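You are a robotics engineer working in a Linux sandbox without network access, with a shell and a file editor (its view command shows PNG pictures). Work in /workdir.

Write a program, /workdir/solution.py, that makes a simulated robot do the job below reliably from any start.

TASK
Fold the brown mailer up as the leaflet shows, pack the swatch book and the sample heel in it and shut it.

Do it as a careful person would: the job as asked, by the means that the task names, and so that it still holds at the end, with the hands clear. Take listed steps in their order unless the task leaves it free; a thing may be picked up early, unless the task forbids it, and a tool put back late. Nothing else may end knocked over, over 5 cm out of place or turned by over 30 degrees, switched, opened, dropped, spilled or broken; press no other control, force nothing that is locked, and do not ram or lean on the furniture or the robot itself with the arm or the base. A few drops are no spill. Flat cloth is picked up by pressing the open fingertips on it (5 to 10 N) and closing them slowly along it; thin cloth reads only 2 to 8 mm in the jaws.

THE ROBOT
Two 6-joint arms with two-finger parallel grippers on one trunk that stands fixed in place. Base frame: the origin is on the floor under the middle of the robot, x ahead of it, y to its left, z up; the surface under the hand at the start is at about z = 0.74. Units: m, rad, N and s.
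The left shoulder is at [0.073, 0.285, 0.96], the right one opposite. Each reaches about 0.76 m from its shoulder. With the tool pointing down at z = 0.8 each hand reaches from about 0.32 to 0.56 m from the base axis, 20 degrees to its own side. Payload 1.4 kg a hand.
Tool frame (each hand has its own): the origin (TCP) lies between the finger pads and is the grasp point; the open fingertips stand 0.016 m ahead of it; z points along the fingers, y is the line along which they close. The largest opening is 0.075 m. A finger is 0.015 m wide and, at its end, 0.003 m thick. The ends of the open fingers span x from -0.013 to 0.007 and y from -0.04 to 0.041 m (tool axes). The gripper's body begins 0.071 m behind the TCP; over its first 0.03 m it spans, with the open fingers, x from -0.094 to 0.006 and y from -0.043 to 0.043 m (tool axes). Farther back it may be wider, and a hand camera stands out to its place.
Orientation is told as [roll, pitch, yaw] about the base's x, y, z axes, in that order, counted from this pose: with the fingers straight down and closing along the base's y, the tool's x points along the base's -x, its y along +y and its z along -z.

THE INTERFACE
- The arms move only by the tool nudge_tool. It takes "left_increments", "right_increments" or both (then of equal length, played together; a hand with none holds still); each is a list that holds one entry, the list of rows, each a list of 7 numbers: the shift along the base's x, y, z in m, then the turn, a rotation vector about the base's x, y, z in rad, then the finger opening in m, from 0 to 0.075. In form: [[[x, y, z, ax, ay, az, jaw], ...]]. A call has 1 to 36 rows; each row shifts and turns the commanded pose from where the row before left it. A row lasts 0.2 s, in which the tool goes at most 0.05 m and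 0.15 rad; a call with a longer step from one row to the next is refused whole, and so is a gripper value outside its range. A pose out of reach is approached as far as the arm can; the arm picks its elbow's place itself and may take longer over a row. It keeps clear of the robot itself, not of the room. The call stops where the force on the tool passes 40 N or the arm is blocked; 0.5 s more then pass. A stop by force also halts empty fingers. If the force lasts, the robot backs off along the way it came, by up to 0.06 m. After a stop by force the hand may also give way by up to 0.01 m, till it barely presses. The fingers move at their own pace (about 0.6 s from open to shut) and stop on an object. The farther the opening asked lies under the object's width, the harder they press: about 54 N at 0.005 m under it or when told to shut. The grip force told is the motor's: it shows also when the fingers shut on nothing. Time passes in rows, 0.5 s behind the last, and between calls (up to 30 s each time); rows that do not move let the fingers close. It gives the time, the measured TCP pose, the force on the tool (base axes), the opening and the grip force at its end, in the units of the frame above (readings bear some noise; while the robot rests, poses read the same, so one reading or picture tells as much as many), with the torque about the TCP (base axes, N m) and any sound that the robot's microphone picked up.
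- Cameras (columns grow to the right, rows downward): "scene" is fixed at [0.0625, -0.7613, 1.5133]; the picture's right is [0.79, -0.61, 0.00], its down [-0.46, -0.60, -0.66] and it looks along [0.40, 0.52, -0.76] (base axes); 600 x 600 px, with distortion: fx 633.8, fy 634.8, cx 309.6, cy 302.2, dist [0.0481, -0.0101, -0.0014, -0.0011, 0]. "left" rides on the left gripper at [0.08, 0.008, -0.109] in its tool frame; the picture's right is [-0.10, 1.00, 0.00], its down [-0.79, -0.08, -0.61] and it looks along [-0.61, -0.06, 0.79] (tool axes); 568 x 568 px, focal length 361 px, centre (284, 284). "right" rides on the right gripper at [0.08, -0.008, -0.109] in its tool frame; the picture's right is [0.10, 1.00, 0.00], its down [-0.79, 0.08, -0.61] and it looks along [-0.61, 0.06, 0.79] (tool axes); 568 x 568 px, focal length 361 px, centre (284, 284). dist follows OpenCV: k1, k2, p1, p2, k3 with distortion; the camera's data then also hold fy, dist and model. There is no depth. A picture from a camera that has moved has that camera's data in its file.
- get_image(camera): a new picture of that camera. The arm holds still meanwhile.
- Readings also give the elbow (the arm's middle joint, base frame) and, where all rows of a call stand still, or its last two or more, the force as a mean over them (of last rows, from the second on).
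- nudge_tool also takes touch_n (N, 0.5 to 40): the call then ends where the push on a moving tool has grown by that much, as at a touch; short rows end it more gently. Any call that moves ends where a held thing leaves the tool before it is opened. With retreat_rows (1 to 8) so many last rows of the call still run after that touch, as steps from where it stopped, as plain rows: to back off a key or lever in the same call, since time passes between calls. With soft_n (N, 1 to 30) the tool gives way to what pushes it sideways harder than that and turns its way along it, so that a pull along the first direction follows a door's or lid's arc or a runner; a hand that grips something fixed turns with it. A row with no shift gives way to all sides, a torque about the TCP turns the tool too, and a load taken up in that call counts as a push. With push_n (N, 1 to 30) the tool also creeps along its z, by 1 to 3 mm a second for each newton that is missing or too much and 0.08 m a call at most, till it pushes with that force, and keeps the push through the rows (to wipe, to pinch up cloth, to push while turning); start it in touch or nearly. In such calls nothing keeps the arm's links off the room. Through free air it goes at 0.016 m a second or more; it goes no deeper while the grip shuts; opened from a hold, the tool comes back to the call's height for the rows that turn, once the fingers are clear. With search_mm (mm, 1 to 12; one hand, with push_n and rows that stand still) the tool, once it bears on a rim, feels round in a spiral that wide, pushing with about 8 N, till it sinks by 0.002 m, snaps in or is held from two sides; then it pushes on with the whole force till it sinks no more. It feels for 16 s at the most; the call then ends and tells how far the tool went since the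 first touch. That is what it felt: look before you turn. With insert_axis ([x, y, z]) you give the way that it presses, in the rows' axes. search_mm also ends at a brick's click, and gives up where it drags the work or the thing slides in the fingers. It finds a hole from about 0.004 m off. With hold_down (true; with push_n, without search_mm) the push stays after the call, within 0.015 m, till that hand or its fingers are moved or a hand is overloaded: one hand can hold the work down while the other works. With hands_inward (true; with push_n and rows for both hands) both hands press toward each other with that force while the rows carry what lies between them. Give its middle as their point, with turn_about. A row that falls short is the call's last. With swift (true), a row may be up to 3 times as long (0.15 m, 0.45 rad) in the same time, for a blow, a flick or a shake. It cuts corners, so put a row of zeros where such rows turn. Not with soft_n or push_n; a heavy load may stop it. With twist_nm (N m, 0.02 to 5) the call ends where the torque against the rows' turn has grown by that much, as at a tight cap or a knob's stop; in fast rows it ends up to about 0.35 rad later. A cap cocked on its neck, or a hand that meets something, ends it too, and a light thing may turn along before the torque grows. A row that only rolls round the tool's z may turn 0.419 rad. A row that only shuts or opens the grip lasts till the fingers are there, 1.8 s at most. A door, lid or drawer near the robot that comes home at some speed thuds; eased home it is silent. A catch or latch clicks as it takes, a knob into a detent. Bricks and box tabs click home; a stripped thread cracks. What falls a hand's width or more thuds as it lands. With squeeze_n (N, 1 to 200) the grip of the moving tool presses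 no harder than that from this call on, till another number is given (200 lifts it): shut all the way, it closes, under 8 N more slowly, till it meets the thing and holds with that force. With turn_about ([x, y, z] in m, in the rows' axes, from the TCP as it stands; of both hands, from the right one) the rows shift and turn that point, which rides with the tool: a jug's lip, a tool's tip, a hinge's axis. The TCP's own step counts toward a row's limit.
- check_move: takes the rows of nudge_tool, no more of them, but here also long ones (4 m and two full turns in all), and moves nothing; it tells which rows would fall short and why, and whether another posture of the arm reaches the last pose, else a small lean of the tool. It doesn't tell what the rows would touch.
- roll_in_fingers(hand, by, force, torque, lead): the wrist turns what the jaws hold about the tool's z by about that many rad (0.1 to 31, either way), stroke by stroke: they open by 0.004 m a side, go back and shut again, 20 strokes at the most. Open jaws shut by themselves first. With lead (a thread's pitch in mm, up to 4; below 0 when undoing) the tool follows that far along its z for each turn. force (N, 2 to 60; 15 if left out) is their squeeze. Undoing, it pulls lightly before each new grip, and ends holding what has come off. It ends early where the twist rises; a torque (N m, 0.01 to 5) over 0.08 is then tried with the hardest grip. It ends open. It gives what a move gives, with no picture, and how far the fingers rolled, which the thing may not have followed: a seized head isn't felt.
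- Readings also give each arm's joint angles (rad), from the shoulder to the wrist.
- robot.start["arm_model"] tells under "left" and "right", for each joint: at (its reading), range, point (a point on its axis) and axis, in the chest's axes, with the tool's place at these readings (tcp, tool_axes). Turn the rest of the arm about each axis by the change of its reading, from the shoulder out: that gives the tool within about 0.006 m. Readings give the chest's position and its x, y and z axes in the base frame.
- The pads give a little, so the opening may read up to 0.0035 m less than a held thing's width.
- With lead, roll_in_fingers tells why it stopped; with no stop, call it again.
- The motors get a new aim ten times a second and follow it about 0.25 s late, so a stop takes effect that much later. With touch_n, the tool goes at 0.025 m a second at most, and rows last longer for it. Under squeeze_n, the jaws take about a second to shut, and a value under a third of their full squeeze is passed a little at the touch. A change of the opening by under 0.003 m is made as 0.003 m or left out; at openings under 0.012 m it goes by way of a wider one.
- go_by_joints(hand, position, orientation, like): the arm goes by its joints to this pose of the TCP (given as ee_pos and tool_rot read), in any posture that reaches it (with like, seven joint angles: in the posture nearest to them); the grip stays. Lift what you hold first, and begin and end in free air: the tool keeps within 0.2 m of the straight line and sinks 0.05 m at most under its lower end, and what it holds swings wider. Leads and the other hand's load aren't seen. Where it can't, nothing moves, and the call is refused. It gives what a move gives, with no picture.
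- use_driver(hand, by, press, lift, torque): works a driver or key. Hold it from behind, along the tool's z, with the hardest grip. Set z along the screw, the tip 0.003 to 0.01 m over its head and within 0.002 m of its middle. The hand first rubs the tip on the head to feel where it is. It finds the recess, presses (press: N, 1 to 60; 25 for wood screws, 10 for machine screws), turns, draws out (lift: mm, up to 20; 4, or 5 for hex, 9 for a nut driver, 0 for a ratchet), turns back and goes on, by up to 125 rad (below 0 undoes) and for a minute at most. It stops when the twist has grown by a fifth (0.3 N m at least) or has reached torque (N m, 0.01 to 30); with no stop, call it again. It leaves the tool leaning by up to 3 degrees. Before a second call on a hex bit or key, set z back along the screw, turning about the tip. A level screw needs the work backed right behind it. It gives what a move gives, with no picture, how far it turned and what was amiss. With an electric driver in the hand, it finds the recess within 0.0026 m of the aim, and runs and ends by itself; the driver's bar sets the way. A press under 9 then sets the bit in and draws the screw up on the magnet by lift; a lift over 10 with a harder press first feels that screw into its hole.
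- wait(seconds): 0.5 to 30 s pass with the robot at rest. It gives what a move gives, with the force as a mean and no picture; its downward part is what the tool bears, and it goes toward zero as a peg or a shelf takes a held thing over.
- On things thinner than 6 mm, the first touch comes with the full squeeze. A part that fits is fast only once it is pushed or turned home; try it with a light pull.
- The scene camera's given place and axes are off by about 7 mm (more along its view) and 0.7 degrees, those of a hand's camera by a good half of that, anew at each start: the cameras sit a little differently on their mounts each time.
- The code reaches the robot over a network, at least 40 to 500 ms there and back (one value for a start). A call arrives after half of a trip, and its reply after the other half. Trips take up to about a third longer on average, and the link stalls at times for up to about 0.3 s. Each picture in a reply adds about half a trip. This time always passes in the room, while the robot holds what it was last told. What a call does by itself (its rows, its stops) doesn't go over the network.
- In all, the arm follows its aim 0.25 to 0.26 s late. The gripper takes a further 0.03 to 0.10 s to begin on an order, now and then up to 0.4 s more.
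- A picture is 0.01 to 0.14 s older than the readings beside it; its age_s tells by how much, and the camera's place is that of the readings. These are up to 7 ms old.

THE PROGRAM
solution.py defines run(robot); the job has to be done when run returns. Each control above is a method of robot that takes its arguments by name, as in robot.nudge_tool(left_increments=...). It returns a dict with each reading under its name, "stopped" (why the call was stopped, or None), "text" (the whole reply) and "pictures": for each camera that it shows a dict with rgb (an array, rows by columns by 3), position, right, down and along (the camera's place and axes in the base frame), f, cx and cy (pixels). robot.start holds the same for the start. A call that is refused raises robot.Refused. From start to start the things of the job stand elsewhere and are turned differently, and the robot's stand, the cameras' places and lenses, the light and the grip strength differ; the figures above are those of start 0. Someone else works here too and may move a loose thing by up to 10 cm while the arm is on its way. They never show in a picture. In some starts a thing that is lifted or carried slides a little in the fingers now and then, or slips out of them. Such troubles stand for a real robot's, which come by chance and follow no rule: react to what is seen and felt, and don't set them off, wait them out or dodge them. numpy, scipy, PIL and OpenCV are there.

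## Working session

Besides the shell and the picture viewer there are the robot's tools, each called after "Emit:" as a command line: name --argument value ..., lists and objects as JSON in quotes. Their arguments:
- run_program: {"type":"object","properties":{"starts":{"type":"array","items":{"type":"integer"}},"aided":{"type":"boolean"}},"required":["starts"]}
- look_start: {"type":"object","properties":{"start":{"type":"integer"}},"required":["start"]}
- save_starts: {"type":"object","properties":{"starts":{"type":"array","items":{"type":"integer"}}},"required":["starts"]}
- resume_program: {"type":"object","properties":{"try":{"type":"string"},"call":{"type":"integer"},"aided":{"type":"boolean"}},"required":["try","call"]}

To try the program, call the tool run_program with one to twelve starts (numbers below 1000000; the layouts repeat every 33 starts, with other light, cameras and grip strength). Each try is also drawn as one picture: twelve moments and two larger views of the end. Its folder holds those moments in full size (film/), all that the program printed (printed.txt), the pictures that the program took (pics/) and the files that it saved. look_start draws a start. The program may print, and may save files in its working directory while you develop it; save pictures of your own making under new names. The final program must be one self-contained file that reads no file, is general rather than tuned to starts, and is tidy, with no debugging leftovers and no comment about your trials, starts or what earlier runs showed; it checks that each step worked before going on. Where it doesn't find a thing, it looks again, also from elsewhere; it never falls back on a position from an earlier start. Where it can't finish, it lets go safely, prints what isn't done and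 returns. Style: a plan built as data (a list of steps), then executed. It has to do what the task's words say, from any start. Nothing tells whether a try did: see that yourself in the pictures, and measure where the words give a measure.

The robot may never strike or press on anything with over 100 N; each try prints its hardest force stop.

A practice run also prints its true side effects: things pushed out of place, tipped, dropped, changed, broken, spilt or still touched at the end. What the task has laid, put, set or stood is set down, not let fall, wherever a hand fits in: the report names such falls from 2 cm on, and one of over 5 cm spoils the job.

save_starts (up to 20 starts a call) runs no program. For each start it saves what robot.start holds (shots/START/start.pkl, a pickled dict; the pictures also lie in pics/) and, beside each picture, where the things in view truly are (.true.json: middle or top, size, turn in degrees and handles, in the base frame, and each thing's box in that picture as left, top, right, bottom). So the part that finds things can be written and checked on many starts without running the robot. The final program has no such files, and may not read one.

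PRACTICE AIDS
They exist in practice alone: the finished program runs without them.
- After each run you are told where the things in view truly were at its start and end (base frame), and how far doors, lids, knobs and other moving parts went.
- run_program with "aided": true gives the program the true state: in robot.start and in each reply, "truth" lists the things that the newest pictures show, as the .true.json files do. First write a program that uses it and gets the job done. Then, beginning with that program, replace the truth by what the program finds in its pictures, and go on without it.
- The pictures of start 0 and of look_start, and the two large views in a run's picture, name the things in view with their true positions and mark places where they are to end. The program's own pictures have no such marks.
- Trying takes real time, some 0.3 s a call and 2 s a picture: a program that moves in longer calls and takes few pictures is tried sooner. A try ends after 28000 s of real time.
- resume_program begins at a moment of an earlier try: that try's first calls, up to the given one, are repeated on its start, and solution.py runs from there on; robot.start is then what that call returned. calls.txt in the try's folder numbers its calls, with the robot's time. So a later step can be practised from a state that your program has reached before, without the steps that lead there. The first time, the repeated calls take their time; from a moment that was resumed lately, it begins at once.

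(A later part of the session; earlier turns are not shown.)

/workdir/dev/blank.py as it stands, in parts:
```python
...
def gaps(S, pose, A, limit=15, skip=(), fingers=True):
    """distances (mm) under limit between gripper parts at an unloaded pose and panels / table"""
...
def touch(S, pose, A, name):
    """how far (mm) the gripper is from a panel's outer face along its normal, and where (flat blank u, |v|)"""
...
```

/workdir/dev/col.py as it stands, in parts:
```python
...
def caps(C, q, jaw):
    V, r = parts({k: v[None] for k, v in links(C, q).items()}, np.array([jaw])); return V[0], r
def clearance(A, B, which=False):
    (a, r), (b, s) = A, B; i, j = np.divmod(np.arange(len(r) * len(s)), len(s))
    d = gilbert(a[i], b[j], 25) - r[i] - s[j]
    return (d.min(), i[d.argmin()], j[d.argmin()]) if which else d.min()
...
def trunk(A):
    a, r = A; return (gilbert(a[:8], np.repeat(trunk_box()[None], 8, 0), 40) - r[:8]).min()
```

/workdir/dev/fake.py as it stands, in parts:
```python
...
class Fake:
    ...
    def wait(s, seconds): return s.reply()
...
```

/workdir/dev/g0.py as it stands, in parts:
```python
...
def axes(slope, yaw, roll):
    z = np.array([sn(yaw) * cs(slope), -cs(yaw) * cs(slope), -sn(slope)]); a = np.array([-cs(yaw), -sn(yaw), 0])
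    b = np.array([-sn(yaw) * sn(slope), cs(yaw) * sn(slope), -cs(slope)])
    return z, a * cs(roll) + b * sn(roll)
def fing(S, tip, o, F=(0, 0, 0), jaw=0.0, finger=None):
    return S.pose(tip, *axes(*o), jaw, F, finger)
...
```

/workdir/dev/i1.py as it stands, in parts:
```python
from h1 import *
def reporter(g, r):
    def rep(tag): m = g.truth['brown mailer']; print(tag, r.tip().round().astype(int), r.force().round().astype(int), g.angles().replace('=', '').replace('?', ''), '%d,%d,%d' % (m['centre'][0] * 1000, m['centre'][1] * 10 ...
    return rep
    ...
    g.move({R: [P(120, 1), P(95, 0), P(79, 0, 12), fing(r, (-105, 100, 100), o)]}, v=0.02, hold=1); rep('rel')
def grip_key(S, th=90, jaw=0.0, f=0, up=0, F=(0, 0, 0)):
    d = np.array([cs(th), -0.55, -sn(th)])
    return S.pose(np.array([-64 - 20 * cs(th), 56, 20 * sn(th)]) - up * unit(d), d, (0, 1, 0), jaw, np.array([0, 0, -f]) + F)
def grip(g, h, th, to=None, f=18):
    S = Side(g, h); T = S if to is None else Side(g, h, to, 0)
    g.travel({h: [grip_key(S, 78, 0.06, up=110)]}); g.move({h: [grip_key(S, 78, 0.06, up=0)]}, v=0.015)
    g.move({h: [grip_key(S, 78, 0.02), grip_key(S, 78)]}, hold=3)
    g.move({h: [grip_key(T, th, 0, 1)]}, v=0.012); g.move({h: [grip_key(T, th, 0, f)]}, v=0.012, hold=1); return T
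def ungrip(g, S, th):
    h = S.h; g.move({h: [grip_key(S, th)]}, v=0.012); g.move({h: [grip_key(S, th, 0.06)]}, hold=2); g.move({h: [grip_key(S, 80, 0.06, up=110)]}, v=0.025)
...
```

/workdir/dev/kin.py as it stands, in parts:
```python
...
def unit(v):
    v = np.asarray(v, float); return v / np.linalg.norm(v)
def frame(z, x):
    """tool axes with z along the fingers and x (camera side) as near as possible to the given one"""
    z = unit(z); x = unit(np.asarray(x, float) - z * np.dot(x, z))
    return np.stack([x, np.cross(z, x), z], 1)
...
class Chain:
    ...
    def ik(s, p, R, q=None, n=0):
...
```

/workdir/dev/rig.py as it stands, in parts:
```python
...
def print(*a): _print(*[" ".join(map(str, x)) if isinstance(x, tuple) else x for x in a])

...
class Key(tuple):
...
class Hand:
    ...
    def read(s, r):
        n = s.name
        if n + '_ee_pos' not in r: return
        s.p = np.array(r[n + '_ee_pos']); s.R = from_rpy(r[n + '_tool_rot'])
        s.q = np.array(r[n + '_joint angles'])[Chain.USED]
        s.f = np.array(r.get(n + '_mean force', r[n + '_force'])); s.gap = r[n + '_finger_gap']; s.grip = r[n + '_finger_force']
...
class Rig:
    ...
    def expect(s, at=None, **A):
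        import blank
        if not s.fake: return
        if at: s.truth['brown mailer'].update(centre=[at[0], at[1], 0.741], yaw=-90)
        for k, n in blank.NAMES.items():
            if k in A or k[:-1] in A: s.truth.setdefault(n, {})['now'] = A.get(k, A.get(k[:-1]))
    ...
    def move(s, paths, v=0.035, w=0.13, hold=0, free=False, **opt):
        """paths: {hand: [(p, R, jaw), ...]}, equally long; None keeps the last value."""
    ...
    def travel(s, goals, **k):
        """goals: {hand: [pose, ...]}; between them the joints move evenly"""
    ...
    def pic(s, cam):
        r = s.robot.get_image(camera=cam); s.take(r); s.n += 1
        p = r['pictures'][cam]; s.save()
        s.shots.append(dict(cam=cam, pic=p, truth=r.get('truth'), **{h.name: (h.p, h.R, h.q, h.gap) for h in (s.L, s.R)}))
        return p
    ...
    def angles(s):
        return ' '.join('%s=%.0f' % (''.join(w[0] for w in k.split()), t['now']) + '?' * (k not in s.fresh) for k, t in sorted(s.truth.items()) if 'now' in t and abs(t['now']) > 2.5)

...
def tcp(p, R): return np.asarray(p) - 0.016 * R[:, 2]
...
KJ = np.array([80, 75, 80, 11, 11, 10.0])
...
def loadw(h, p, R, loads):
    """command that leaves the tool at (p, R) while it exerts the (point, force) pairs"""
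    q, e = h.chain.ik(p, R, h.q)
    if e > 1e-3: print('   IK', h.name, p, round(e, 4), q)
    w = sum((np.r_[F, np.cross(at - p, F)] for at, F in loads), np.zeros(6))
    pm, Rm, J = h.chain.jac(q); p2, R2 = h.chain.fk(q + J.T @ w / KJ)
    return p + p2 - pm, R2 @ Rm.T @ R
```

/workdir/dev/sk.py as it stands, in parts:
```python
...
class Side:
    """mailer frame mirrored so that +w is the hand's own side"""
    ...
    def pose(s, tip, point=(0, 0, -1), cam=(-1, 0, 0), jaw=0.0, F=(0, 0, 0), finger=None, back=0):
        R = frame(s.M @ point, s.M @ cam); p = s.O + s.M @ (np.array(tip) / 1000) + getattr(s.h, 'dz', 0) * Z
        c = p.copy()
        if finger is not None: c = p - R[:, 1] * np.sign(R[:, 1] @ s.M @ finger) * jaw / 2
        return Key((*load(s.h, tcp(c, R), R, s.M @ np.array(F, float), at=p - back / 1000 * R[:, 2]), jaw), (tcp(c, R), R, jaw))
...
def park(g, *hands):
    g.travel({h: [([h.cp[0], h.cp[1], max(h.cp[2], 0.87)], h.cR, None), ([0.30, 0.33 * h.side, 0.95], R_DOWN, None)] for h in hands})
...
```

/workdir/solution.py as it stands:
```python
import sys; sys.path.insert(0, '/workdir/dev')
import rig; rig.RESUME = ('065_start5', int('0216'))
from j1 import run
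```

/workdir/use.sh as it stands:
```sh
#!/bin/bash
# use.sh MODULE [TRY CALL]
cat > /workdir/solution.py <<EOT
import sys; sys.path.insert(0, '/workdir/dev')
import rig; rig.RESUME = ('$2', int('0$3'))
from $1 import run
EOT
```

```bash
cd /workdir && cat > dev/j2.py <<'EOF'
from j1 import *
def lidax(lam): return np.array([-sn(lam), 0, cs(lam)]), np.array([-cs(lam), 0, -sn(lam)])
HINGE = np.array([65, 0, 64.5]); W = np.array([0, 1., 0])
def flap_key(r, ph, s=22, jaw=0.0, out=0, lam=0, b=22, w=64, up=-1):
    e = lidax(lam + ph)[0]; d = -cs(s) * W - sn(s) * e
    return r.pose(HINGE + 124 * lidax(lam)[0] + b * e + w * W - out * d, d, up * e, jaw)
WING = np.array([(-30, 33, -8, 0), (0, 33, -5, 0), (30, 30, 18, 0), (60, 30, 35, 0), (110, 28, 42, 0), (160, 28, 42, 0)])
def wing_key(r, ph, f=0, off=5, l=42, z=124, back=0):
    a = cs(ph) * W + sn(ph) * np.array([-1, 0, 0]); n = -sn(ph) * W + cs(ph) * np.array([-1, 0, 0]); o = [np.interp(ph, WING[:, 0], WING[:, i]) for i in (1, 2, 3)]
    return fing(r, np.array([65, 92, z]) + l * a - off * n - back * axes(*o)[0], o, f * n)
def straddle(r, lam, ph, fa=0, fb=0, oa=5, ob=5, out=0, a=25, b=30, s=28, w=56):
    (e, n), (e2, n2) = lidax(lam), lidax(lam + ph); d = np.array([0, -cs(s), -sn(s)])
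    A = HINGE + (124 - a) * e - oa * n; B = HINGE + 124 * e + b * e2 - ob * n2; dw = (B - A)[2] * np.tan(rad(s)) / 2
    A = A + (w + dw) * W - out * d; B = B + (w - dw) * W - out * d; y = unit(B - A); x = np.cross(y, d); x = x * np.sign(x @ (n - e2 * 0 + n2) * -1) 
    x = x if x[0] < 0 else -x
    R = frame(r.M @ d, r.M @ x); c = r.W((A + B) / 2); jaw = min(0.075, np.linalg.norm(B - A) / 1000)
    return Key((*loadw(r.h, tcp(c, R), R, [(r.W(A), r.M @ (fa * n)), (r.W(B), r.M @ (fb * n2))]), jaw), (tcp(c, R), R, jaw))
EOF
cat > dev/t26.py <<'EOF'
from fake import *
from j2 import *
import blank, io, contextlib
A0 = dict(front=90, back=90, fear=90, bear=90, outer=90, top=90, inner=90, wing=0)
g = Rig(Fake(5, (0.465, 0, 0)))
def show(tag, r, k, A, touch=()):
    q, e = r.h.chain.ik(*k.nom[:2]); C = col.caps(r.h.chain, q, k[2]); l = Side(g, g.L, r.O[:2], 0); CL = col.caps(g.L.chain, g.L.chain.ik(*grip_key(l, 90).nom[:2])[0], 0)
    print(tag, q[2:].round(1), '!%.0f' % (e * 1000) if e else '', 'c%.0f t%.0f jaw%.0f' % (1000 * col.clearance(C, CL), 1000 * col.trunk(C), k[2] * 1000), blank.gaps(r, k, dict(A0, **A), 12), [blank.touch(r, k, dict(A0, **A), n) for n in touch])
for x0 in (0.465,):
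    r = Side(g, g.R, (x0, 0), 0)
    for ph in (0, 50, 90, 95, 100): show(ph, r, flap_key(r, ph), dict(flap=ph))
    for ph in (-25, 0, 30, 60, 90, 120, 150): show(ph, r, wing_key(r, ph), dict(flap=55, wing=ph), ['wingR'])
    for lam, ph in ((0, 55), (5, 80), (8, 100), (30, 106), (55, 114), (70, 114)): show((lam, ph), r, straddle(r, lam, ph), dict(flap=ph, wing=90, lid=lam), ['lid', 'flap'])
EOF
cd dev && python3 t26.py
```

```text
0 [ 1.2  0.8  0.4 -1.1]  c66 t242 jaw0 {'f:flap': -1} []
50 [ 2.1 -0.5  0.6 -1.3]  c51 t141 jaw0 {'f:flap': -1} []
90 [ 2.3 -1.5  0.6 -1.6]  c19 t115 jaw0 {'f:flap': -1} []
   IK right [ 0.5021 -0.0788  0.9261] 0.0072 [ 0.2411  0.7485  2.3273 -1.5359  0.6245 -1.6064]
95 [ 2.3 -1.5  0.6 -1.6] !7 c13 t115 jaw0 {'f:flap': -1} []
   IK right [ 0.5024 -0.0788  0.9236] 0.0359 [ 0.2401  0.815   2.3048 -1.5359  0.6217 -1.6417]
100 [ 2.3 -1.5  0.6 -1.6] !36 c12 t117 jaw0 {'f:flap': -1} []
   IK right [ 0.554  -0.1413  0.8727] 0.0291 [ 0.0471  1.4243  0.2543  1.5359  0.5813 -0.153 ]
-25 [ 0.3  1.5  0.6 -0.2] !29 c86 t160 jaw0 {'f:wingR': -1} [(-6, 188, 145)]
   IK right [ 0.5362 -0.1474  0.8727] 0.0066 [ 0.0329  1.4164  0.2543  1.5359  0.5782 -0.0995]
0 [ 0.3  1.5  0.6 -0.1] !7 c92 t159 jaw0 {'f:wingR': -1} [(-2, 186, 136)]
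30 [1.6 0.3 0.6 0.6]  c71 t104 jaw0 {'f:wingR': -1} [(-3, 188, 134)]
60 [ 2.1 -0.3  0.8  1. ]  c44 t77 jaw0 {'f:wingR': -1} [(-2, 188, 136)]
90 [ 2.2 -0.5  0.9  1.2]  c23 t67 jaw0 {'f:wingR': -1} [(-2, 188, 138)]
120 [ 2.2 -0.6  1.   1.2]  c4 t70 jaw0 {'f:wingR': 1} [(1, 188, 139)]
150 [ 2.1 -0.6  1.1  1.3]  c1 t83 jaw0 {'f:wingR': 1} [(0, 188, 130)]
0 55 [ 0.9  0.9  0.5 -0.1]  c55 t161 jaw59 {'f:flap': 0, 'f:lid': 0, 'f:wingR': -1} [(-2, 235, 92), (-1, 284, 46)]
5 80 [ 1.1  0.8  0.5 -0.4]  c51 t180 jaw52 {'f:flap': 0, 'f:lid': 1, 'f:wingR': 1} [(0, 223, 70), (0, 284, 50)]
8 100 [ 1.3  0.7  0.5 -0.6]  c48 t205 jaw44 {'f:flap': 1, 'f:lid': 2, 'f:wingR': 3} [(0, 222, 65), (0, 286, 54)]
30 106 [ 1.7  0.5  0.5 -1. ]  c39 t176 jaw41 {'f:flap': 0, 'f:lid': 2, 'f:wingR': 9} [(2, 222, 62), (-1, 284, 60)]
55 114 [1.8 0.3 0.5 1.4]  c22 t140 jaw40 {'f:lid': 4, 'f:wingR': -1, 'f:flap': -1} [(3, 222, 54), (-6, 281, 88)]
70 114 [1.8 0.2 0.5 1.1]  c11 t116 jaw41 {'f:lid': 4, 'f:front': 12, 'f:flap': -1, 'f:fearR': 7, 'f:outerR': 4, 'f:topR': 4, 'f:innerR': 4, 'f:wingR': -1} [(3, 222, 52), (-9, 282, 88)]
```

```bash
cd /workdir && python3 - <<'EOF'
s = open('dev/j2.py').read()
s = s.replace("WING = np.array([(-30, 33, -8, 0), (0, 33, -5, 0), (30, 30, 18, 0), (60, 30, 35, 0), (110, 28, 42, 0), (160, 28, 42, 0)])", "WING = np.array([(-30, 30, 15, 0), (160, 30, 20, 0)])")
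i = s.index('def straddle')
s = s[:i] + '''def straddle(r, lam, ph, fa=0, fb=0, oa=4, ob=4, out=0, a=25, b=30, s=28, w=52):
    (e, n), (e2, n2) = lidax(lam), lidax(lam + ph); d = axes(s, np.interp(lam, (0, 60), (-2, 14)), 0)[0]
    A = HINGE + (124 - a) * e - oa * n; B = HINGE + 124 * e + b * e2 - ob * n2; dw = (B - A) @ d / -d[1] / 2
    A = A + (w - dw) * W - out * d; B = B + (w + dw) * W - out * d; x = np.cross(B - A, d); x = x * np.sign(x @ (n + n2))
    R = frame(r.M @ d, r.M @ x); c = r.W((A + B) / 2); jaw = min(0.075, np.linalg.norm(B - A) / 1000)
    return Key((*loadw(r.h, tcp(c, R), R, [(r.W(A), r.M @ (fa * n)), (r.W(B), r.M @ (fb * n2))]), jaw), (tcp(c, R), R, jaw))
def flap(g, r, rep):
    h = r.h; g.travel({h: [flap_key(r, 0, jaw=0.05, out=70)]}); g.move({h: [flap_key(r, 0, jaw=0.05)]}, v=0.02); g.move({h: [flap_key(r, 0, jaw=0.015), flap_key(r, 0)]}, hold=3); rep('pinch'); print(h.gap)
    for A in ((15, 30, 45), (60, 75, 90)): g.move({h: [flap_key(r, p) for p in A]}, hold=2); rep(A[-1]); print(h.gap)
    g.move({h: [flap_key(r, 102, lam=-10)]}, hold=20); rep(102)
    g.move({h: [flap_key(r, 80), flap_key(r, 58)]}, hold=1); g.move({h: [flap_key(r, 58, jaw=0.03)]}, hold=2); g.move({h: [flap_key(r, 58, jaw=0.03, out=60)]}, hold=1); rep('rel'); g.expect(flap=55)
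def wing(g, r, rep, top=150):
    h = r.h; g.travel({h: [wing_key(r, 0, off=30, back=70)]}); g.move({h: [wing_key(r, 0, off=30)]}, v=0.02)
    for A in ((0, 15, 30, 45), (60, 80, 100), (125, top)): g.move({h: [wing_key(r, p, 3) for p in A]}, v=0.012, hold=1); rep(A[-1])
    wait(g, 6); rep('dwelt')
    g.move({h: [wing_key(r, 125), wing_key(r, 100), wing_key(r, 80, off=12), wing_key(r, 80, off=12, back=60)]}, v=0.02, hold=1); rep('rel'); g.expect(**{'wing' + h.name[0].upper(): 88})
def run(robot):
    g = Rig(robot); L, R = g.L, g.R; g.expect(front=90, back=90, fear=88, bear=88, outer=90, top=90, inner=90)
    T = grip(g, L, 90, (0.467, 0)); g.pic('left'); g.pic('scene'); r = Side(g, R); rep = reporter(g, r); rep('held')
    flap(g, r, rep); wing(g, r, rep); park(g, R); ungrip(g, T, 90); park(g, L); g.pic('left')
    T = grip(g, R, 90, (0.467, 0)); g.pic('right'); r = Side(g, L); rep = reporter(g, r); wing(g, r, rep); park(g, L); ungrip(g, T, 90); park(g, R); g.pic('right'); g.pic('left'); rep('end')
'''
open('dev/j2.py', 'w').write(s)
s = open('dev/i1.py').read()
s = s.replace("np.array([-64 - 20 * cs(th), 56, 20 * sn(th)])", "np.array([-64 - GZ[0] * cs(th), 56, GZ[0] * sn(th)])").replace("def grip_key", "GZ = [20]\ndef grip_key")
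s = s.replace("g.angles().replace('=', '').replace('?', '')", "' '.join(a for a in g.angles().replace('=', '').replace('?', '').split() if not a.startswith(SKIP[0]))").replace("def reporter", "SKIP = [('#',)]\ndef reporter")
open('dev/i1.py', 'w').write(s)
s = open('dev/j2.py').read()
s = s.replace("def lidax", "GZ[0] = 30; SKIP[0] = ('lbe', 'lfe', 'liw', 'low', 'lwt', 'rbe', 'rfe', 'riw', 'row', 'rwt')\ndef lidax")
open('dev/j2.py', 'w').write(s)
EOF
cd dev && python3 t26.py | tail -13; python3 fake.py j2 5 0.465 0 0 2>&1 | grep "##\|!!\|IK"; cd ..; ./use.sh j2 066_start5 255
```

```text
-25 [1.3 0.5 0.6 0.5]  c66 t146 jaw0 {'f:wingR': -1} [(-14, 199, 145)]
0 [1.4 0.4 0.6 0.5]  c71 t128 jaw0 {'f:wingR': -1} [(-6, 194, 145)]
30 [1.6 0.3 0.6 0.6]  c68 t105 jaw0 {'f:wingR': -1} [(-3, 188, 134)]
60 [1.7 0.2 0.6 0.6]  c55 t88 jaw0 {'f:wingR': -1} [(-1, 188, 138)]
90 [1.8 0.1 0.7 0.7]  c37 t79 jaw0 {'f:wingR': 0} [(0, 188, 139)]
120 [ 1.8 -0.   0.7  0.8]  c17 t81 jaw0 {'f:wingR': 1} [(1, 188, 130)]
150 [ 1.8 -0.   0.7  0.9]  c4 t93 jaw0 {'f:lid': 5, 'f:wingR': 0} [(-1, 190, 130)]
0 55 [ 0.8  1.   0.5 -0.1]  c48 t165 jaw57 {'f:flap': 0, 'f:lid': 0, 'f:wingR': -1} [(-3, 224, 68), (-2, 284, 43)]
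5 80 [ 1.1  0.8  0.5 -0.4]  c44 t182 jaw50 {'f:flap': 0, 'f:lid': 0, 'f:wingR': 0} [(-1, 223, 65), (-2, 284, 46)]
8 100 [ 1.3  0.7  0.5 -0.6]  c40 t206 jaw43 {'f:flap': 0, 'f:lid': 1, 'f:wingR': 2} [(-1, 222, 60), (-1, 286, 50)]
30 106 [ 1.8  0.2  0.6 -0.8]  c25 t165 jaw40 {'f:flap': 0, 'f:lid': 1, 'f:wingR': 6} [(0, 222, 59), (-1, 286, 54)]
55 114 [ 2.3 -0.3  0.7 -1.2]  c1 t85 jaw37 {'f:flap': 0, 'f:lid': 2, 'f:wingR': 12} [(1, 220, 54), (-2, 286, 56)]
70 114 [ 2.4 -0.5  0.8 -1.5]  c3 t55 jaw38 {'f:front': 11, 'f:flap': 0, 'f:wingR': 10, 'f:lid': 2} [(1, 220, 52), (-2, 286, 60)]
   ## call 17 {'r f:wingR': 6}
   ## call 21 {'r body:wingR': 3}
   ## call 25 {'l j5:flap': -1}
   ## call 26 {'l j5:flap': -1}
   ## call 33 {'r j5:flap': -1}
   ## call 34 {'r j5:flap': -1}
   ## call 40 {'l body:wingL': 3}
   ## call 44 {'r j5:flap': -1}
   ## call 45 {'r j5:flap': -1}
```

```bash
cd /workdir && python3 - <<'EOF'
s = open('dev/i1.py').read()
s = s.replace("GZ = [20]", "GZ = [20, 56, 0.55]").replace("d = np.array([cs(th), -0.55, -sn(th)])", "d = np.array([cs(th), -GZ[2], -sn(th)])").replace("GZ[0] * cs(th), 56,", "GZ[0] * cs(th), GZ[1],")
open('dev/i1.py', 'w').write(s)
s = open('dev/j2.py').read()
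s = s.replace("GZ[0] = 30;", "GZ[:] = 42, 50, 0.9;").replace("park(g, R); ungrip", "away(g, r); ungrip").replace("park(g, L); ungrip", "away(g, r); ungrip")
s = s.replace("def flap(g", "def away(g, r): g.travel({r.h: [fing(r, (-40, 250, 170), (55, 25, 0))]}); park(g, r.h)\ndef flap(g").replace("flap(g, r, rep); wing(g", "flap(g, r, rep); g.travel({R: [flap_key(r, 40, jaw=0.01, out=120)]}); wing(g")
open('dev/j2.py', 'w').write(s)
EOF
cd dev && python3 t26.py | tail -18 | head -12; python3 fake.py j2 5 0.465 0 0 2>&1 | grep "##\|!!\|IK"
```

```text
90 [ 2.3 -1.5  0.6 -1.6]  c32 t115 jaw0 {'f:flap': -1} []
   IK right [ 0.5021 -0.0788  0.9261] 0.0072 [ 0.2411  0.7485  2.3273 -1.5359  0.6245 -1.6064]
95 [ 2.3 -1.5  0.6 -1.6] !7 c32 t115 jaw0 {'f:flap': -1} []
   IK right [ 0.5024 -0.0788  0.9236] 0.0359 [ 0.2401  0.815   2.3048 -1.5359  0.6217 -1.6417]
100 [ 2.3 -1.5  0.6 -1.6] !36 c31 t117 jaw0 {'f:flap': -1} []
-25 [1.3 0.5 0.6 0.5]  c82 t146 jaw0 {'f:wingR': -1} [(-14, 199, 145)]
0 [1.4 0.4 0.6 0.5]  c88 t128 jaw0 {'f:wingR': -1} [(-6, 194, 145)]
30 [1.6 0.3 0.6 0.6]  c84 t105 jaw0 {'f:wingR': -1} [(-3, 188, 134)]
60 [1.7 0.2 0.6 0.6]  c70 t88 jaw0 {'f:wingR': -1} [(-1, 188, 138)]
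90 [1.8 0.1 0.7 0.7]  c49 t79 jaw0 {'f:wingR': 0} [(0, 188, 139)]
120 [ 1.8 -0.   0.7  0.8]  c26 t81 jaw0 {'f:wingR': 1} [(1, 188, 130)]
150 [ 1.8 -0.   0.7  0.9]  c10 t93 jaw0 {'f:lid': 5, 'f:wingR': 0} [(-1, 190, 130)]
   ## call 22 {'r body:wingR': 3}
   ## call 27 {'l j5:flap': 7}
   ## call 28 {'l j5:flap': 7}
   ## call 35 {'r j5:flap': 8}
   ## call 36 {'r j5:flap': 8}
   ## call 42 {'l body:wingL': 3}
   ## call 47 {'r j5:flap': 8}
   ## call 48 {'r j5:flap': 8}
```

Emit:
resume_program --try "066_start5" --call 255 --aided true

```text
start 5: the program ran to its end; ended at 760 s after 52 calls; force stops 0; side effects: none; picture: runs/067_start5/film.png
truly, at the start (base frame, m): brown mailer middle [0.395, -0.087, 0.741], turned -88.0 degrees; swatch book middle [0.324, 0.266, 0.748], turned 124.0 degrees; brown mailer inside top [0.399, -0.087, 0.743], turned -88.0 degrees; sample heel middle [0.369, -0.461, 0.748], turned 30.0 degrees; brown mailer left front ear middle [0.297, 0.039, 0.741], turned to -0.0 degrees (shut 90.0, open 0.0); brown mailer left wall top middle [0.39, 0.083, 0.741], turned to 0.0 degrees (shut 90.0, open 0.0); brown mailer left outer wall middle [0.391, 0.048, 0.741], turned to 0.0 degrees (shut 90.0, open 0.0); brown mailer left inner wall middle [0.389, 0.117, 0.741], turned to 0.0 degrees (shut 90.0, open 0.0); brown mailer right front ear middle [0.305, -0.218, 0.741], turned to -0.0 degrees (shut 90.0, open 0.0); brown mailer left back ear middle [0.485, 0.045, 0.741], turned to 0.0 degrees (shut 90.0, open 0.0); brown mailer right outer wall middle [0.4, -0.222, 0.741], turned to 0.0 degrees (shut 90.0, open 0.0); brown mailer right wall top middle [0.401, -0.257, 0.741], turned to 0.0 degrees (shut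 90.0, open 0.0); brown mailer right inner wall middle [0.402, -0.291, 0.741], turned to 0.0 degrees (shut 90.0, open 0.0); brown mailer front wall middle [0.3, -0.09, 0.741], turned to 0.0 degrees (shut 90.0, open 0.0); brown mailer right back ear middle [0.494, -0.212, 0.741], turned to 0.0 degrees (shut 90.0, open 0.0); brown mailer back wall middle [0.491, -0.084, 0.741], turned to -0.0 degrees (shut 90.0, open 0.0)
truly, at the end (base frame, m): brown mailer middle [0.465, 0.002, 0.741], turned -89.0 degrees; swatch book middle [0.469, 0.049, 0.751], turned -174.0 degrees; brown mailer inside top [0.469, 0.002, 0.743], turned -89.0 degrees; sample heel middle [0.471, -0.035, 0.751], turned 3.0 degrees; brown mailer left wall top middle [0.463, 0.102, 0.804], turned to 92.1 degrees (shut 90.0, open 0.0); brown mailer right wall top middle [0.468, -0.098, 0.805], turned to 80.9 degrees (shut 90.0, open 0.0); brown mailer left lid wing middle [0.506, 0.095, 0.869], turned to 91.1 degrees (shut 90.0, open 0.0); brown mailer right lid wing middle [0.511, -0.092, 0.869], turned to 82.9 degrees (shut 90.0, open 0.0); brown mailer left outer wall middle [0.463, 0.106, 0.773], turned to 89.6 degrees (shut 90.0, open 0.0); brown mailer right outer wall middle [0.468, -0.101, 0.773], turned to 89.6 degrees (shut 90.0, open 0.0); brown mailer right inner wall middle [0.467, -0.094, 0.775], turned to 98.4 degrees (shut 90.0, open 0.0); orange t-shirt middle [0.634, 0.392, 0.782], its own corners (two of the hem, then the upper outer ends) [[0.625, 0.487, 0.744], [0.652, 0.383, 0.742], [0.501, 0.47, 0.753], [0.692, 0.462, 0.741]], the middle of its top edge [0.601, 0.282, 0.744], 12% lying open; brown mailer front wall middle [0.402, 0.001, 0.773], turned to 91.0 degrees (shut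 90.0, open 0.0); brown mailer tuck flap middle [0.512, 0.003, 0.947], turned to 53.3 degrees (shut 90.0, open 0.0); brown mailer lid middle [0.532, 0.004, 0.867], turned to -0.9 degrees (shut 90.0, open 0.0); red cloth middle [0.582, -0.577, 0.762], its own corners [[0.57, -0.591, 0.741], [0.672, -0.568, 0.741], [0.484, -0.594, 0.759], [0.476, -0.596, 0.742]], 19% lying open
truly, parts that move: brown mailer left front ear turns from 90 (shut) to 0 (open) degrees: -0 at the start, -0 to -0 on the way, -0 at the end; brown mailer left wall top turns from 90 (shut) to 0 (open) degrees: 0 at the start, 0 to 92.3 on the way, 92.1 at the end; brown mailer left outer wall turns from 90 (shut) to 0 (open) degrees: 0 at the start, 0 to 89.6 on the way, 89.6 at the end; brown mailer left inner wall turns from 90 (shut) to 0 (open) degrees: 0 at the start, 0 to 87.3 on the way, 87.3 at the end; brown mailer right front ear turns from 90 (shut) to 0 (open) degrees: -0 at the start, -0 to -0 on the way, -0 at the end; brown mailer left back ear turns from 90 (shut) to 0 (open) degrees: 0 at the start, 0 to 89.6 on the way, 89.6 at the end; brown mailer right outer wall turns from 90 (shut) to 0 (open) degrees: 0 at the start, 0 to 89.6 on the way, 89.6 at the end; brown mailer right wall top turns from 90 (shut) to 0 (open) degrees: 0 at the start, 0 to 80.9 on the way, 80.9 at the end
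held [-160  331  196] [0 0 0] bw90 fw90 rlw-21 465,-3,-1 #262
pinch [ 62  65 209] [0 0 0] bw90 fw90 rlw-21 465,-3,-1 #265
0.0022
45 [ 47  65 212] [ 3 -3 -2] bw90 fw90 rlw-21 tf41 465,-3,-1 #266
0.0022
90 [ 42  67 205] [ 4 -4 -2] bw89 fw90 rlw-21 tf91 465,-3,-1 #267
0.0022
102 [ 61  67 203] [ 5 -5 -2] bw87 fw90 l-6 rlw-21 tf101 465,-3,-1 #268
rel [ 26 119 211] [0 0 0] bw89 fw90 rlw-21 tf57 465,-3,-1 #271
45 [ 35 125 125] [-1 -3  0] bw91 fw90 rlw42 tf54 465,-3,-1 #275
100 [ 21  89 124] [ 1 -3  0] bw91 fw90 rlw95 tf54 465,-3,-1 #276
150 [ 41  61 128] [ 3 -3 -1] bw88 fw90 l-5 rlw141 tf54 466,-2,0 #277
dwelt [ 41  61 128] [ 3 -3 -1] bw88 fw90 l-5 rlw141 tf54 466,-2,0 #278
rel [  7 161 150] [1 0 1] bw89 fw90 rlw83 tf54 466,-2,0 #279
45 [ 42 126 123] [-3 -2  0] bw90 fw91 llw38 l3 rlw83 tf53 464,3,2 #295
100 [ 23  88 124] [ 0 -2  0] bw90 fw91 llw102 rlw83 tf53 464,2,2 #296
150 [ 44  58 129] [ 2 -1  0] bw89 fw91 llw155 l-4 rlw83 tf53 464,2,2 #297
dwelt [ 44  58 128] [ 2 -1  0] bw89 fw91 llw155 l-4 rlw83 tf53 464,2,2 #298
rel [ 11 160 151] [-1  1  1] bw89 fw91 llw91 rlw83 tf53 464,2,2 #299
end [-150  332  196] [0 0 0] bw89 fw91 llw91 rlw83 tf53 465,2,1 #307
```

```bash
cd /workdir
cat > dev/j3.py <<'EOF'
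from j2 import *
def close(g, r, rep):
    h = r.h; S = lambda *a, **k: straddle(r, *a, **k)
    g.travel({h: [fing(r, (-20, 250, 220), (45, 15, 0)), S(0, 55, oa=12, ob=12, out=75)]}); g.move({h: [S(0, 55, oa=12, ob=12)]}, v=0.015, hold=1); rep('at')
    for k in ((3, 70, 1, 3), (8, 100, 2, 5), (20, 104, 2, 5), (35, 108, 2, 5), (52, 115, 2, 5), (62, 116, 2, 5), (72, 114, 3, 4)): g.move({h: [S(*k)]}, v=0.01, hold=2); rep(k[0])
    g.move({h: [S(74, 100, 3, 0, ob=22, b=22)]}, v=0.008, hold=2); rep('open')
    g.move({h: [S(84, 95, 4, 0, ob=25, b=22)]}, v=0.008, hold=2); rep(84)
    g.move({h: [S(90, 90, 8, 0, ob=25, b=24)]}, v=0.008, hold=2); rep(90)
    g.move({h: [S(88, 90, ob=25, b=24, out=90)]}, v=0.015, hold=2); rep('off')
def run(robot):
    g = Rig(robot); L, R = g.L, g.R; g.expect(front=90, back=90, fear=88, bear=88, outer=90, top=90, inner=90, wing=88, flap=53)
    g.pic('left'); r = Side(g, R); rep = reporter(g, r); close(g, r, rep); g.expect(lid=90, flap=90); park(g, R); wait(g, 10); g.pic('right'); g.pic('left'); rep('end')
EOF
cd dev; python3 fake.py j3 5 0.465 0 0 2>&1 | grep "##\|!!\|IK"; cd ..; ./use.sh j3 067_start5 307
```

```text
   IK right [ 0.53   -0.1323  0.9722] 0.0208 [ 0.061   1.2107  0.2543  1.5359  0.4893 -0.3983]
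   IK travel right [ 0.53   -0.1323  0.9722] 0.0208 [ 0.061   1.2107  0.2543  1.5359  0.4893 -0.3983]
```

```bash
cd /workdir && sed -i 's/(-2, 14)/(3, 14)/' dev/j2.py && sed -i 's/ob=12, out=75/ob=12, out=65/' dev/j3.py && cd dev && python3 fake.py j3 5 0.465 0 0 2>&1 | grep "##\|!!\|IK"; python3 t26.py | tail -6
```

```text
0 55 [ 1.1  0.8  0.5 -0. ]  c48 t153 jaw58 {'f:flap': 0, 'f:lid': -1, 'f:wingR': -1} [(-4, 236, 92), (-2, 284, 42)]
5 80 [ 1.3  0.6  0.6 -0.3]  c43 t169 jaw51 {'f:flap': 0, 'f:lid': 0, 'f:wingR': -1} [(-2, 236, 90), (-2, 284, 44)]
8 100 [ 1.4  0.5  0.6 -0.5]  c40 t197 jaw44 {'f:flap': 0, 'f:lid': 0, 'f:wingR': -1} [(-1, 232, 82), (-1, 286, 49)]
30 106 [ 1.9  0.2  0.6 -0.8]  c27 t161 jaw40 {'f:flap': 0, 'f:lid': 1, 'f:wingR': 4} [(0, 222, 60), (-2, 286, 52)]
55 114 [ 2.3 -0.3  0.7 -1.2]  c14 t85 jaw37 {'f:flap': 0, 'f:lid': 2, 'f:wingR': 12} [(1, 220, 54), (-2, 286, 56)]
70 114 [ 2.4 -0.5  0.8 -1.5]  c5 t55 jaw38 {'f:front': 11, 'f:flap': 0, 'f:wingR': 10, 'f:lid': 2} [(1, 220, 52), (-2, 286, 60)]
```

Emit:
resume_program --try "067_start5" --call 307 --aided true

```text
start 5: the program ran to its end; ended at 804 s after 18 calls; force stops 0; side effects: none; picture: runs/068_start5/film.png
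truly, at the start (base frame, m): brown mailer middle [0.395, -0.087, 0.741], turned -88.0 degrees; swatch book middle [0.324, 0.266, 0.748], turned 124.0 degrees; brown mailer inside top [0.399, -0.087, 0.743], turned -88.0 degrees; sample heel middle [0.369, -0.461, 0.748], turned 30.0 degrees; brown mailer left front ear middle [0.297, 0.039, 0.741], turned to -0.0 degrees (shut 90.0, open 0.0); brown mailer left wall top middle [0.39, 0.083, 0.741], turned to 0.0 degrees (shut 90.0, open 0.0); brown mailer left outer wall middle [0.391, 0.048, 0.741], turned to 0.0 degrees (shut 90.0, open 0.0); brown mailer left inner wall middle [0.389, 0.117, 0.741], turned to 0.0 degrees (shut 90.0, open 0.0); brown mailer right front ear middle [0.305, -0.218, 0.741], turned to -0.0 degrees (shut 90.0, open 0.0); brown mailer left back ear middle [0.485, 0.045, 0.741], turned to 0.0 degrees (shut 90.0, open 0.0); brown mailer right outer wall middle [0.4, -0.222, 0.741], turned to 0.0 degrees (shut 90.0, open 0.0); brown mailer right wall top middle [0.401, -0.257, 0.741], turned to 0.0 degrees (shut 90.0, open 0.0); brown mailer right inner wall middle [0.402, -0.291, 0.741], turned to 0.0 degrees (shut 90.0, open 0.0); brown mailer front wall middle [0.3, -0.09, 0.741], turned to 0.0 degrees (shut 90.0, open 0.0); brown mailer right back ear middle [0.494, -0.212, 0.741], turned to 0.0 degrees (shut 90.0, open 0.0); brown mailer back wall middle [0.491, -0.084, 0.741], turned to -0.0 degrees (shut 90.0, open 0.0)
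truly, at the end (base frame, m): brown mailer middle [0.509, 0.001, 0.741], turned -74.0 degrees; swatch book middle [0.499, 0.047, 0.751], turned -159.0 degrees; brown mailer inside top [0.513, 0.002, 0.743], turned -74.0 degrees; sample heel middle [0.525, -0.035, 0.751], turned 18.0 degrees; brown mailer left lid wing middle [0.485, 0.089, 0.833], turned to 91.0 degrees (shut 90.0, open 0.0); brown mailer left wall top middle [0.482, 0.097, 0.804], turned to 92.1 degrees (shut 90.0, open 0.0); brown mailer left outer wall middle [0.481, 0.1, 0.773], turned to 89.6 degrees (shut 90.0, open 0.0); brown mailer right lid wing middle [0.536, -0.088, 0.833], turned to 87.8 degrees (shut 90.0, open 0.0); brown mailer tuck flap middle [0.458, -0.014, 0.886], turned to 57.3 degrees (shut 90.0, open 0.0); brown mailer right outer wall middle [0.538, -0.099, 0.773], turned to 89.6 degrees (shut 90.0, open 0.0); orange t-shirt middle [0.634, 0.392, 0.782], its own corners (two of the hem, then the upper outer ends) [[0.625, 0.487, 0.744], [0.652, 0.383, 0.742], [0.501, 0.47, 0.753], [0.692, 0.462, 0.741]], the middle of its top edge [0.601, 0.282, 0.744], 12% lying open; brown mailer front wall middle [0.448, -0.017, 0.773], turned to 90.7 degrees (shut 90.0, open 0.0); brown mailer lid middle [0.527, 0.006, 0.848], turned to 44.1 degrees (shut 90.0, open 0.0); red cloth middle [0.582, -0.577, 0.762], its own corners [[0.57, -0.591, 0.741], [0.672, -0.568, 0.741], [0.484, -0.594, 0.759], [0.476, -0.596, 0.742]], 19% lying open; brown mailer back wall middle [0.57, 0.018, 0.773], turned to 91.2 degrees (shut 90.0, open 0.0)
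truly, parts that move: brown mailer left front ear turns from 90 (shut) to 0 (open) degrees: -0 at the start, -0 to -0 on the way, -0 at the end; brown mailer left wall top turns from 90 (shut) to 0 (open) degrees: 0 at the start, 0 to 92.3 on the way, 92.1 at the end; brown mailer left outer wall turns from 90 (shut) to 0 (open) degrees: 0 at the start, 0 to 89.6 on the way, 89.6 at the end; brown mailer left inner wall turns from 90 (shut) to 0 (open) degrees: 0 at the start, 0 to 0 on the way, 0 at the end; brown mailer right front ear turns from 90 (shut) to 0 (open) degrees: -0 at the start, -0 to -0 on the way, -0 at the end; brown mailer left back ear turns from 90 (shut) to 0 (open) degrees: 0 at the start, 0 to 0 on the way, 0 at the end; brown mailer right outer wall turns from 90 (shut) to 0 (open) degrees: 0 at the start, 0 to 89.6 on the way, 89.6 at the end; brown mailer right wall top turns from 90 (shut) to 0 (open) degrees: 0 at the start, 0 to 80.9 on the way, 80.9 at the end
at [ 62  54 190] [ 1 -1  0] bw89 fw91 llw91 rlw83 tf56 466,3,1 #310
3 [ 38  52 180] [ 0 -1 -3] bw91 fw91 llw91 l10 rlw83 tf71 466,3,1 #311
8 [ 24  48 175] [ 2  0 -6] bw91 fw91 llw91 l18 rlw83 tf93 466,3,1 #312
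20 [  1  48 164] [ 4  0 -6] bw91 fw91 llw91 l32 rlw86 tf95 467,2,2 #313
35 [ -8  57 138] [ 2  0 -3] bw91 fw91 llw91 l55 rlw88 tf77 490,-3,10 #314
52 [-16  59 122] [ 2 -1 -2] bw91 fw91 llw91 l64 rlw88 tf75 498,-2,13 #315
62 [-18  58 115] [ 3 -2 -3] bw91 fw91 llw91 l68 rlw88 tf75 503,-1,14 #316
72 [-25  60  94] [ 2 -3 -4] bw91 fw91 llw91 l77 rlw89 tf67 503,0,15 #317
open [-73  59  69] [ 1 -2 -2] bw91 fw91 llw91 l44 rlw88 tf57 509,1,16 #318
84 [-79  63  46] [ 1 -3 -3] bw91 fw91 llw91 l44 rlw88 tf57 509,1,16 #319
90 [-90  68  25] [ 3 -5 -9] bw91 fw91 llw91 l44 rlw88 tf57 509,1,16 #320
off [-83 128  99] [0 0 0] bw91 fw91 llw91 l44 rlw88 tf57 509,1,16 #321
end [-174  326  195] [0 1 1] bw91 fw91 llw91 l44 rlw88 tf57 509,1,16 #325
```

```bash
cd /workdir
python3 - <<'EOF'
s = open('dev/j3.py').read()
i, j = s.index("    for k in ((3, 70"), s.index("    g.move({h: [S(84")
s = s[:i] + '''    for k in ((0, 70, 1, 3), (2, 100, 2, 5), (6, 128, 6, 7), (25, 130, 6, 6), (45, 130, 6, 6), (62, 128, 5, 5), (72, 124, 5, 4)): g.move({h: [S(*k, a=29, b=28, oa=3.5, ob=3.5)]}, v=0.01, hold=2); rep(k[0])
    g.move({h: [S(75, 103, 3, 0, a=29, ob=6, b=18), S(76, 100, 3, 0, ob=22, b=18)]}, v=0.008, hold=2); rep('open')
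''' + s[j:]
open('dev/j3.py', 'w').write(s)
EOF
cd dev; python3 fake.py j3 5 0.465 0 0 2>&1 | grep "##\|!!\|IK"
```

```text
(no output)
```

Emit:
resume_program --try "067_start5" --call 307 --aided true

```text
start 5: the program ran to its end; ended at 804 s after 18 calls; force stops 0; side effects: none; picture: runs/069_start5/film.png
truly, at the start (base frame, m): brown mailer middle [0.395, -0.087, 0.741], turned -88.0 degrees; swatch book middle [0.324, 0.266, 0.748], turned 124.0 degrees; brown mailer inside top [0.399, -0.087, 0.743], turned -88.0 degrees; sample heel middle [0.369, -0.461, 0.748], turned 30.0 degrees; brown mailer left front ear middle [0.297, 0.039, 0.741], turned to -0.0 degrees (shut 90.0, open 0.0); brown mailer left wall top middle [0.39, 0.083, 0.741], turned to 0.0 degrees (shut 90.0, open 0.0); brown mailer left outer wall middle [0.391, 0.048, 0.741], turned to 0.0 degrees (shut 90.0, open 0.0); brown mailer left inner wall middle [0.389, 0.117, 0.741], turned to 0.0 degrees (shut 90.0, open 0.0); brown mailer right front ear middle [0.305, -0.218, 0.741], turned to -0.0 degrees (shut 90.0, open 0.0); brown mailer left back ear middle [0.485, 0.045, 0.741], turned to 0.0 degrees (shut 90.0, open 0.0); brown mailer right outer wall middle [0.4, -0.222, 0.741], turned to 0.0 degrees (shut 90.0, open 0.0); brown mailer right wall top middle [0.401, -0.257, 0.741], turned to 0.0 degrees (shut 90.0, open 0.0); brown mailer right inner wall middle [0.402, -0.291, 0.741], turned to 0.0 degrees (shut 90.0, open 0.0); brown mailer front wall middle [0.3, -0.09, 0.741], turned to 0.0 degrees (shut 90.0, open 0.0); brown mailer right back ear middle [0.494, -0.212, 0.741], turned to 0.0 degrees (shut 90.0, open 0.0); brown mailer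 back wall middle [0.491, -0.084, 0.741], turned to -0.0 degrees (shut 90.0, open 0.0)
truly, at the end (base frame, m): brown mailer middle [0.502, -0.006, 0.741], turned -82.0 degrees; swatch book middle [0.497, 0.041, 0.751], turned -167.0 degrees; brown mailer inside top [0.506, -0.006, 0.743], turned -82.0 degrees; sample heel middle [0.509, -0.044, 0.751], turned 10.0 degrees; brown mailer left lid wing middle [0.486, 0.084, 0.824], turned to 91.0 degrees (shut 90.0, open 0.0); brown mailer left wall top middle [0.487, 0.093, 0.804], turned to 92.0 degrees (shut 90.0, open 0.0); brown mailer right lid wing middle [0.513, -0.099, 0.824], turned to 88.1 degrees (shut 90.0, open 0.0); brown mailer right wall top middle [0.516, -0.106, 0.805], turned to 80.9 degrees (shut 90.0, open 0.0); brown mailer left outer wall middle [0.487, 0.096, 0.773], turned to 89.6 degrees (shut 90.0, open 0.0); brown mailer tuck flap middle [0.439, -0.016, 0.869], turned to 57.3 degrees (shut 90.0, open 0.0); brown mailer right outer wall middle [0.517, -0.109, 0.773], turned to 89.6 degrees (shut 90.0, open 0.0); orange t-shirt middle [0.634, 0.392, 0.782], its own corners (two of the hem, then the upper outer ends) [[0.625, 0.487, 0.744], [0.652, 0.383, 0.742], [0.501, 0.47, 0.753], [0.692, 0.462, 0.741]], the middle of its top edge [0.601, 0.282, 0.744], 12% lying open; brown mailer front wall middle [0.439, -0.016, 0.773], turned to 90.7 degrees (shut 90.0, open 0.0); brown mailer lid middle [0.514, -0.005, 0.842], turned to 52.2 degrees (shut 90.0, open 0.0); red cloth middle [0.582, -0.577, 0.762], its own corners [[0.57, -0.591, 0.741], [0.672, -0.568, 0.741], [0.484, -0.594, 0.759], [0.476, -0.596, 0.742]], 19% lying open
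truly, parts that move: brown mailer left front ear turns from 90 (shut) to 0 (open) degrees: -0 at the start, -0 to -0 on the way, -0 at the end; brown mailer left wall top turns from 90 (shut) to 0 (open) degrees: 0 at the start, 0 to 92.1 on the way, 92 at the end; brown mailer left outer wall turns from 90 (shut) to 0 (open) degrees: 0 at the start, 0 to 89.6 on the way, 89.6 at the end; brown mailer left inner wall turns from 90 (shut) to 0 (open) degrees: 0 at the start, 0 to 0 on the way, 0 at the end; brown mailer right front ear turns from 90 (shut) to 0 (open) degrees: -0 at the start, -0 to -0 on the way, -0 at the end; brown mailer left back ear turns from 90 (shut) to 0 (open) degrees: 0 at the start, 0 to 0 on the way, 0 at the end; brown mailer right outer wall turns from 90 (shut) to 0 (open) degrees: 0 at the start, 0 to 89.6 on the way, 89.6 at the end; brown mailer right wall top turns from 90 (shut) to 0 (open) degrees: 0 at the start, 0 to 80.9 on the way, 80.9 at the end
at [ 62  54 190] [ 0 -1  0] bw89 fw91 llw91 rlw83 tf56 465,3,1 #310
0 [ 45  52 180] [ 0 -1 -3] bw91 fw91 llw91 l8 rlw83 tf65 466,3,1 #311
2 [ 36  49 178] [ 2 -1 -6] bw91 fw91 llw91 l13 rlw83 tf86 466,3,1 #312
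6 [ 18  45 174] [ 4 -1 -9] bw91 fw91 llw91 l21 rlw83 tf98 466,3,1 #313
25 [ -4  52 142] [ 2  0 -4] bw91 fw91 llw91 l52 rlw88 tf85 491,-2,5 #314
45 [-20  60 114] [ 1  0 -2] bw91 fw91 llw91 l70 rlw89 tf64 499,-7,7 #315
62 [-29  60  95] [ 2 -1 -2] bw91 fw91 llw91 l79 rlw89 tf64 499,-7,8 #316
72 [-32  61  82] [ 2 -2 -4] bw91 fw91 llw91 l84 rlw89 tf64 500,-7,8 #317
open [-67  56  74] [ 1 -1 -3] bw91 fw91 llw91 l85 rlw89 tf52 500,-7,8 #318
84 [-80  60  48] [ 2 -2 -3] bw91 fw91 llw91 l85 rlw89 tf60 501,-7,8 #319
90 [-92  67  25] [ 3 -4 -8] bw91 fw91 llw91 l52 rlw88 tf57 502,-6,8 #320
off [-81 128 100] [0 1 1] bw91 fw91 llw91 l52 rlw88 tf57 502,-6,8 #321
end [-174  327  194] [0 0 1] bw91 fw91 llw91 l52 rlw88 tf57 502,-6,8 #325
```

```bash
cd /workdir
sed -i 's/(3, 14)/(0, 9)/' dev/j2.py
cat > dev/j4.py <<'EOF'
from j2 import *
def track(g, h, keys, rep=None, gain=0.8, lim=8, **kw):
    dq = getattr(h, 'dq', np.zeros(6))
    for i, k in enumerate(keys):
        p, R = h.chain.fk(h.chain.ik(k[0], k[1])[0] + dq); g.move({h: [Key((p, R, k[2]), k.nom)]}, **dict(dict(v=0.012, hold=1), **kw))
        e = h.chain.ik(*k.nom[:2])[0] - h.chain.ik(h.p, h.R)[0]; m = lim * np.array([.45, .45, .35, .25, .2, .06]) / KJ
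        dq = np.clip(dq + gain * e, -m, m)
        if rep: rep((i, ((h.p - k.nom[0]) * 1000).round().astype(int)))
    h.dq = dq
def backstop(g, l):
    o = (33, 0, 0); h = l.h; P = lambda u, w, z, f=0: fing(l, (u, w, z), o, (0, 0, -f))
    g.travel({h: [P(70, 200, 100)]}); g.move({h: [P(88, 130, 45), P(88, 25, 25)]}, v=0.025); g.move({h: [P(76, 25, 8), P(76, 25, 2), P(76, 25, 2, 8)]}, v=0.01, hold=1)
    l.up = [P(76, 25, 2), P(88, 25, 25), P(88, 130, 45), P(70, 200, 100)]
def close(g, r, rep):
    h = r.h; S = lambda *a, **k: straddle(r, *a, **dict(dict(w=45), **k))
    g.travel({h: [fing(r, (-20, 250, 220), (45, 15, 0)), S(0, 55, oa=12, ob=10, b=36, out=80)]}); g.move({h: [S(0, 55, oa=12, ob=10, b=36)]}, v=0.015, hold=1); rep('at')
    track(g, h, [S(*k, a=29, b=b, oa=3.5, ob=3.5) for *k, b in ((0, 70, 0, 3, 36), (2, 85, 0, 5, 36), (4, 100, 1, 6, 36), (6, 113, 3, 7, 36), (8, 125, 5, 7, 36), (20, 125, 6, 6, 35), (32, 123, 5, 5, 34), (44, 121, 5, 5, 32), (55, 119, 4, 4, 30), (64, 118, 4, 4, 28), (72, 116, 4, 4, 26))], rep)
    g.move({h: [S(75, 103, 3, 0, a=29, ob=6, b=18), S(76, 100, 3, 0, ob=22, b=18)]}, v=0.008, hold=2); rep('open')
    g.move({h: [S(84, 95, 4, 0, ob=25, b=22)]}, v=0.008, hold=2); rep(84)
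    g.move({h: [S(90, 90, 8, 0, ob=25, b=24)]}, v=0.008, hold=2); rep(90)
    g.move({h: [S(88, 90, ob=25, b=24, out=90)]}, v=0.015, hold=2); rep('off')
def run(robot):
    g = Rig(robot); L, R = g.L, g.R; g.expect(front=90, back=90, fear=88, bear=88, outer=90, top=90, inner=90, wing=88, flap=53)
    SKIP[0] += ('bw', 'fw')
    T = grip(g, R, 90, (0.415, 0), f=3); g.expect((0.415, 0)); ungrip(g, T, 90); park(g, R); g.pic('left'); l = Side(g, L); backstop(g, l); g.pic('right'); print(l.tip(), g.n)
    r = Side(g, R); rep = reporter(g, r); close(g, r, rep); g.expect(lid=90, flap=90); park(g, R); g.move({L: l.up}, v=0.02); park(g, L); wait(g, 10); g.pic('right'); g.pic('left'); rep('end')
EOF
cd dev; python3 fake.py j4 5 0.465 0 0 2>&1 | grep "##\|!!\|IK"
```

```text
   ## call 11 {'l f:wingL': 7, 'l f:flap': -1}
   ## call 13 {'l body:back': 5, 'l body:lid': 5, 'l body:bearL': 5, 'l body:outerL': 4, 'l body:topL': 7, 'l body:innerL': 7, 'l body:wingL': 5}
   !! call 32 clear 0.164 trunk -0.001 {}
   ## call 33 {'l body:back': 5, 'l body:lid': 5, 'l body:bearL': 5, 'l body:outerL': 4, 'l body:topL': 7, 'l body:innerL': 7, 'l body:wingL': 8}
```

```bash
cd /workdir && sed -i 's/g.travel({h: \[P(70, 200, 100)\]})/g.travel({h: [fing(l, (-20, 260, 130), (55, 15, 0)), P(70, 190, 90)]})/; s/P(70, 200, 100)\]$/P(70, 190, 90), fing(l, (-20, 260, 130), (55, 15, 0))]/' dev/j4.py && cd dev && python3 fake.py j4 5 0.465 0 0 2>&1 | grep "##\|!!\|IK" | cut -c1-100; cd ..; ./use.sh j4 067_start5 307
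```

```text
   ## call 13 {'l body:back': 5, 'l body:lid': 5, 'l body:bearL': 5, 'l body:outerL': 4, 'l body:top
   !! call 32 clear 0.164 trunk -0.001 {}
   ## call 33 {'l body:back': 5, 'l body:lid': 5, 'l body:bearL': 5, 'l body:outerL': 4, 'l body:top
```

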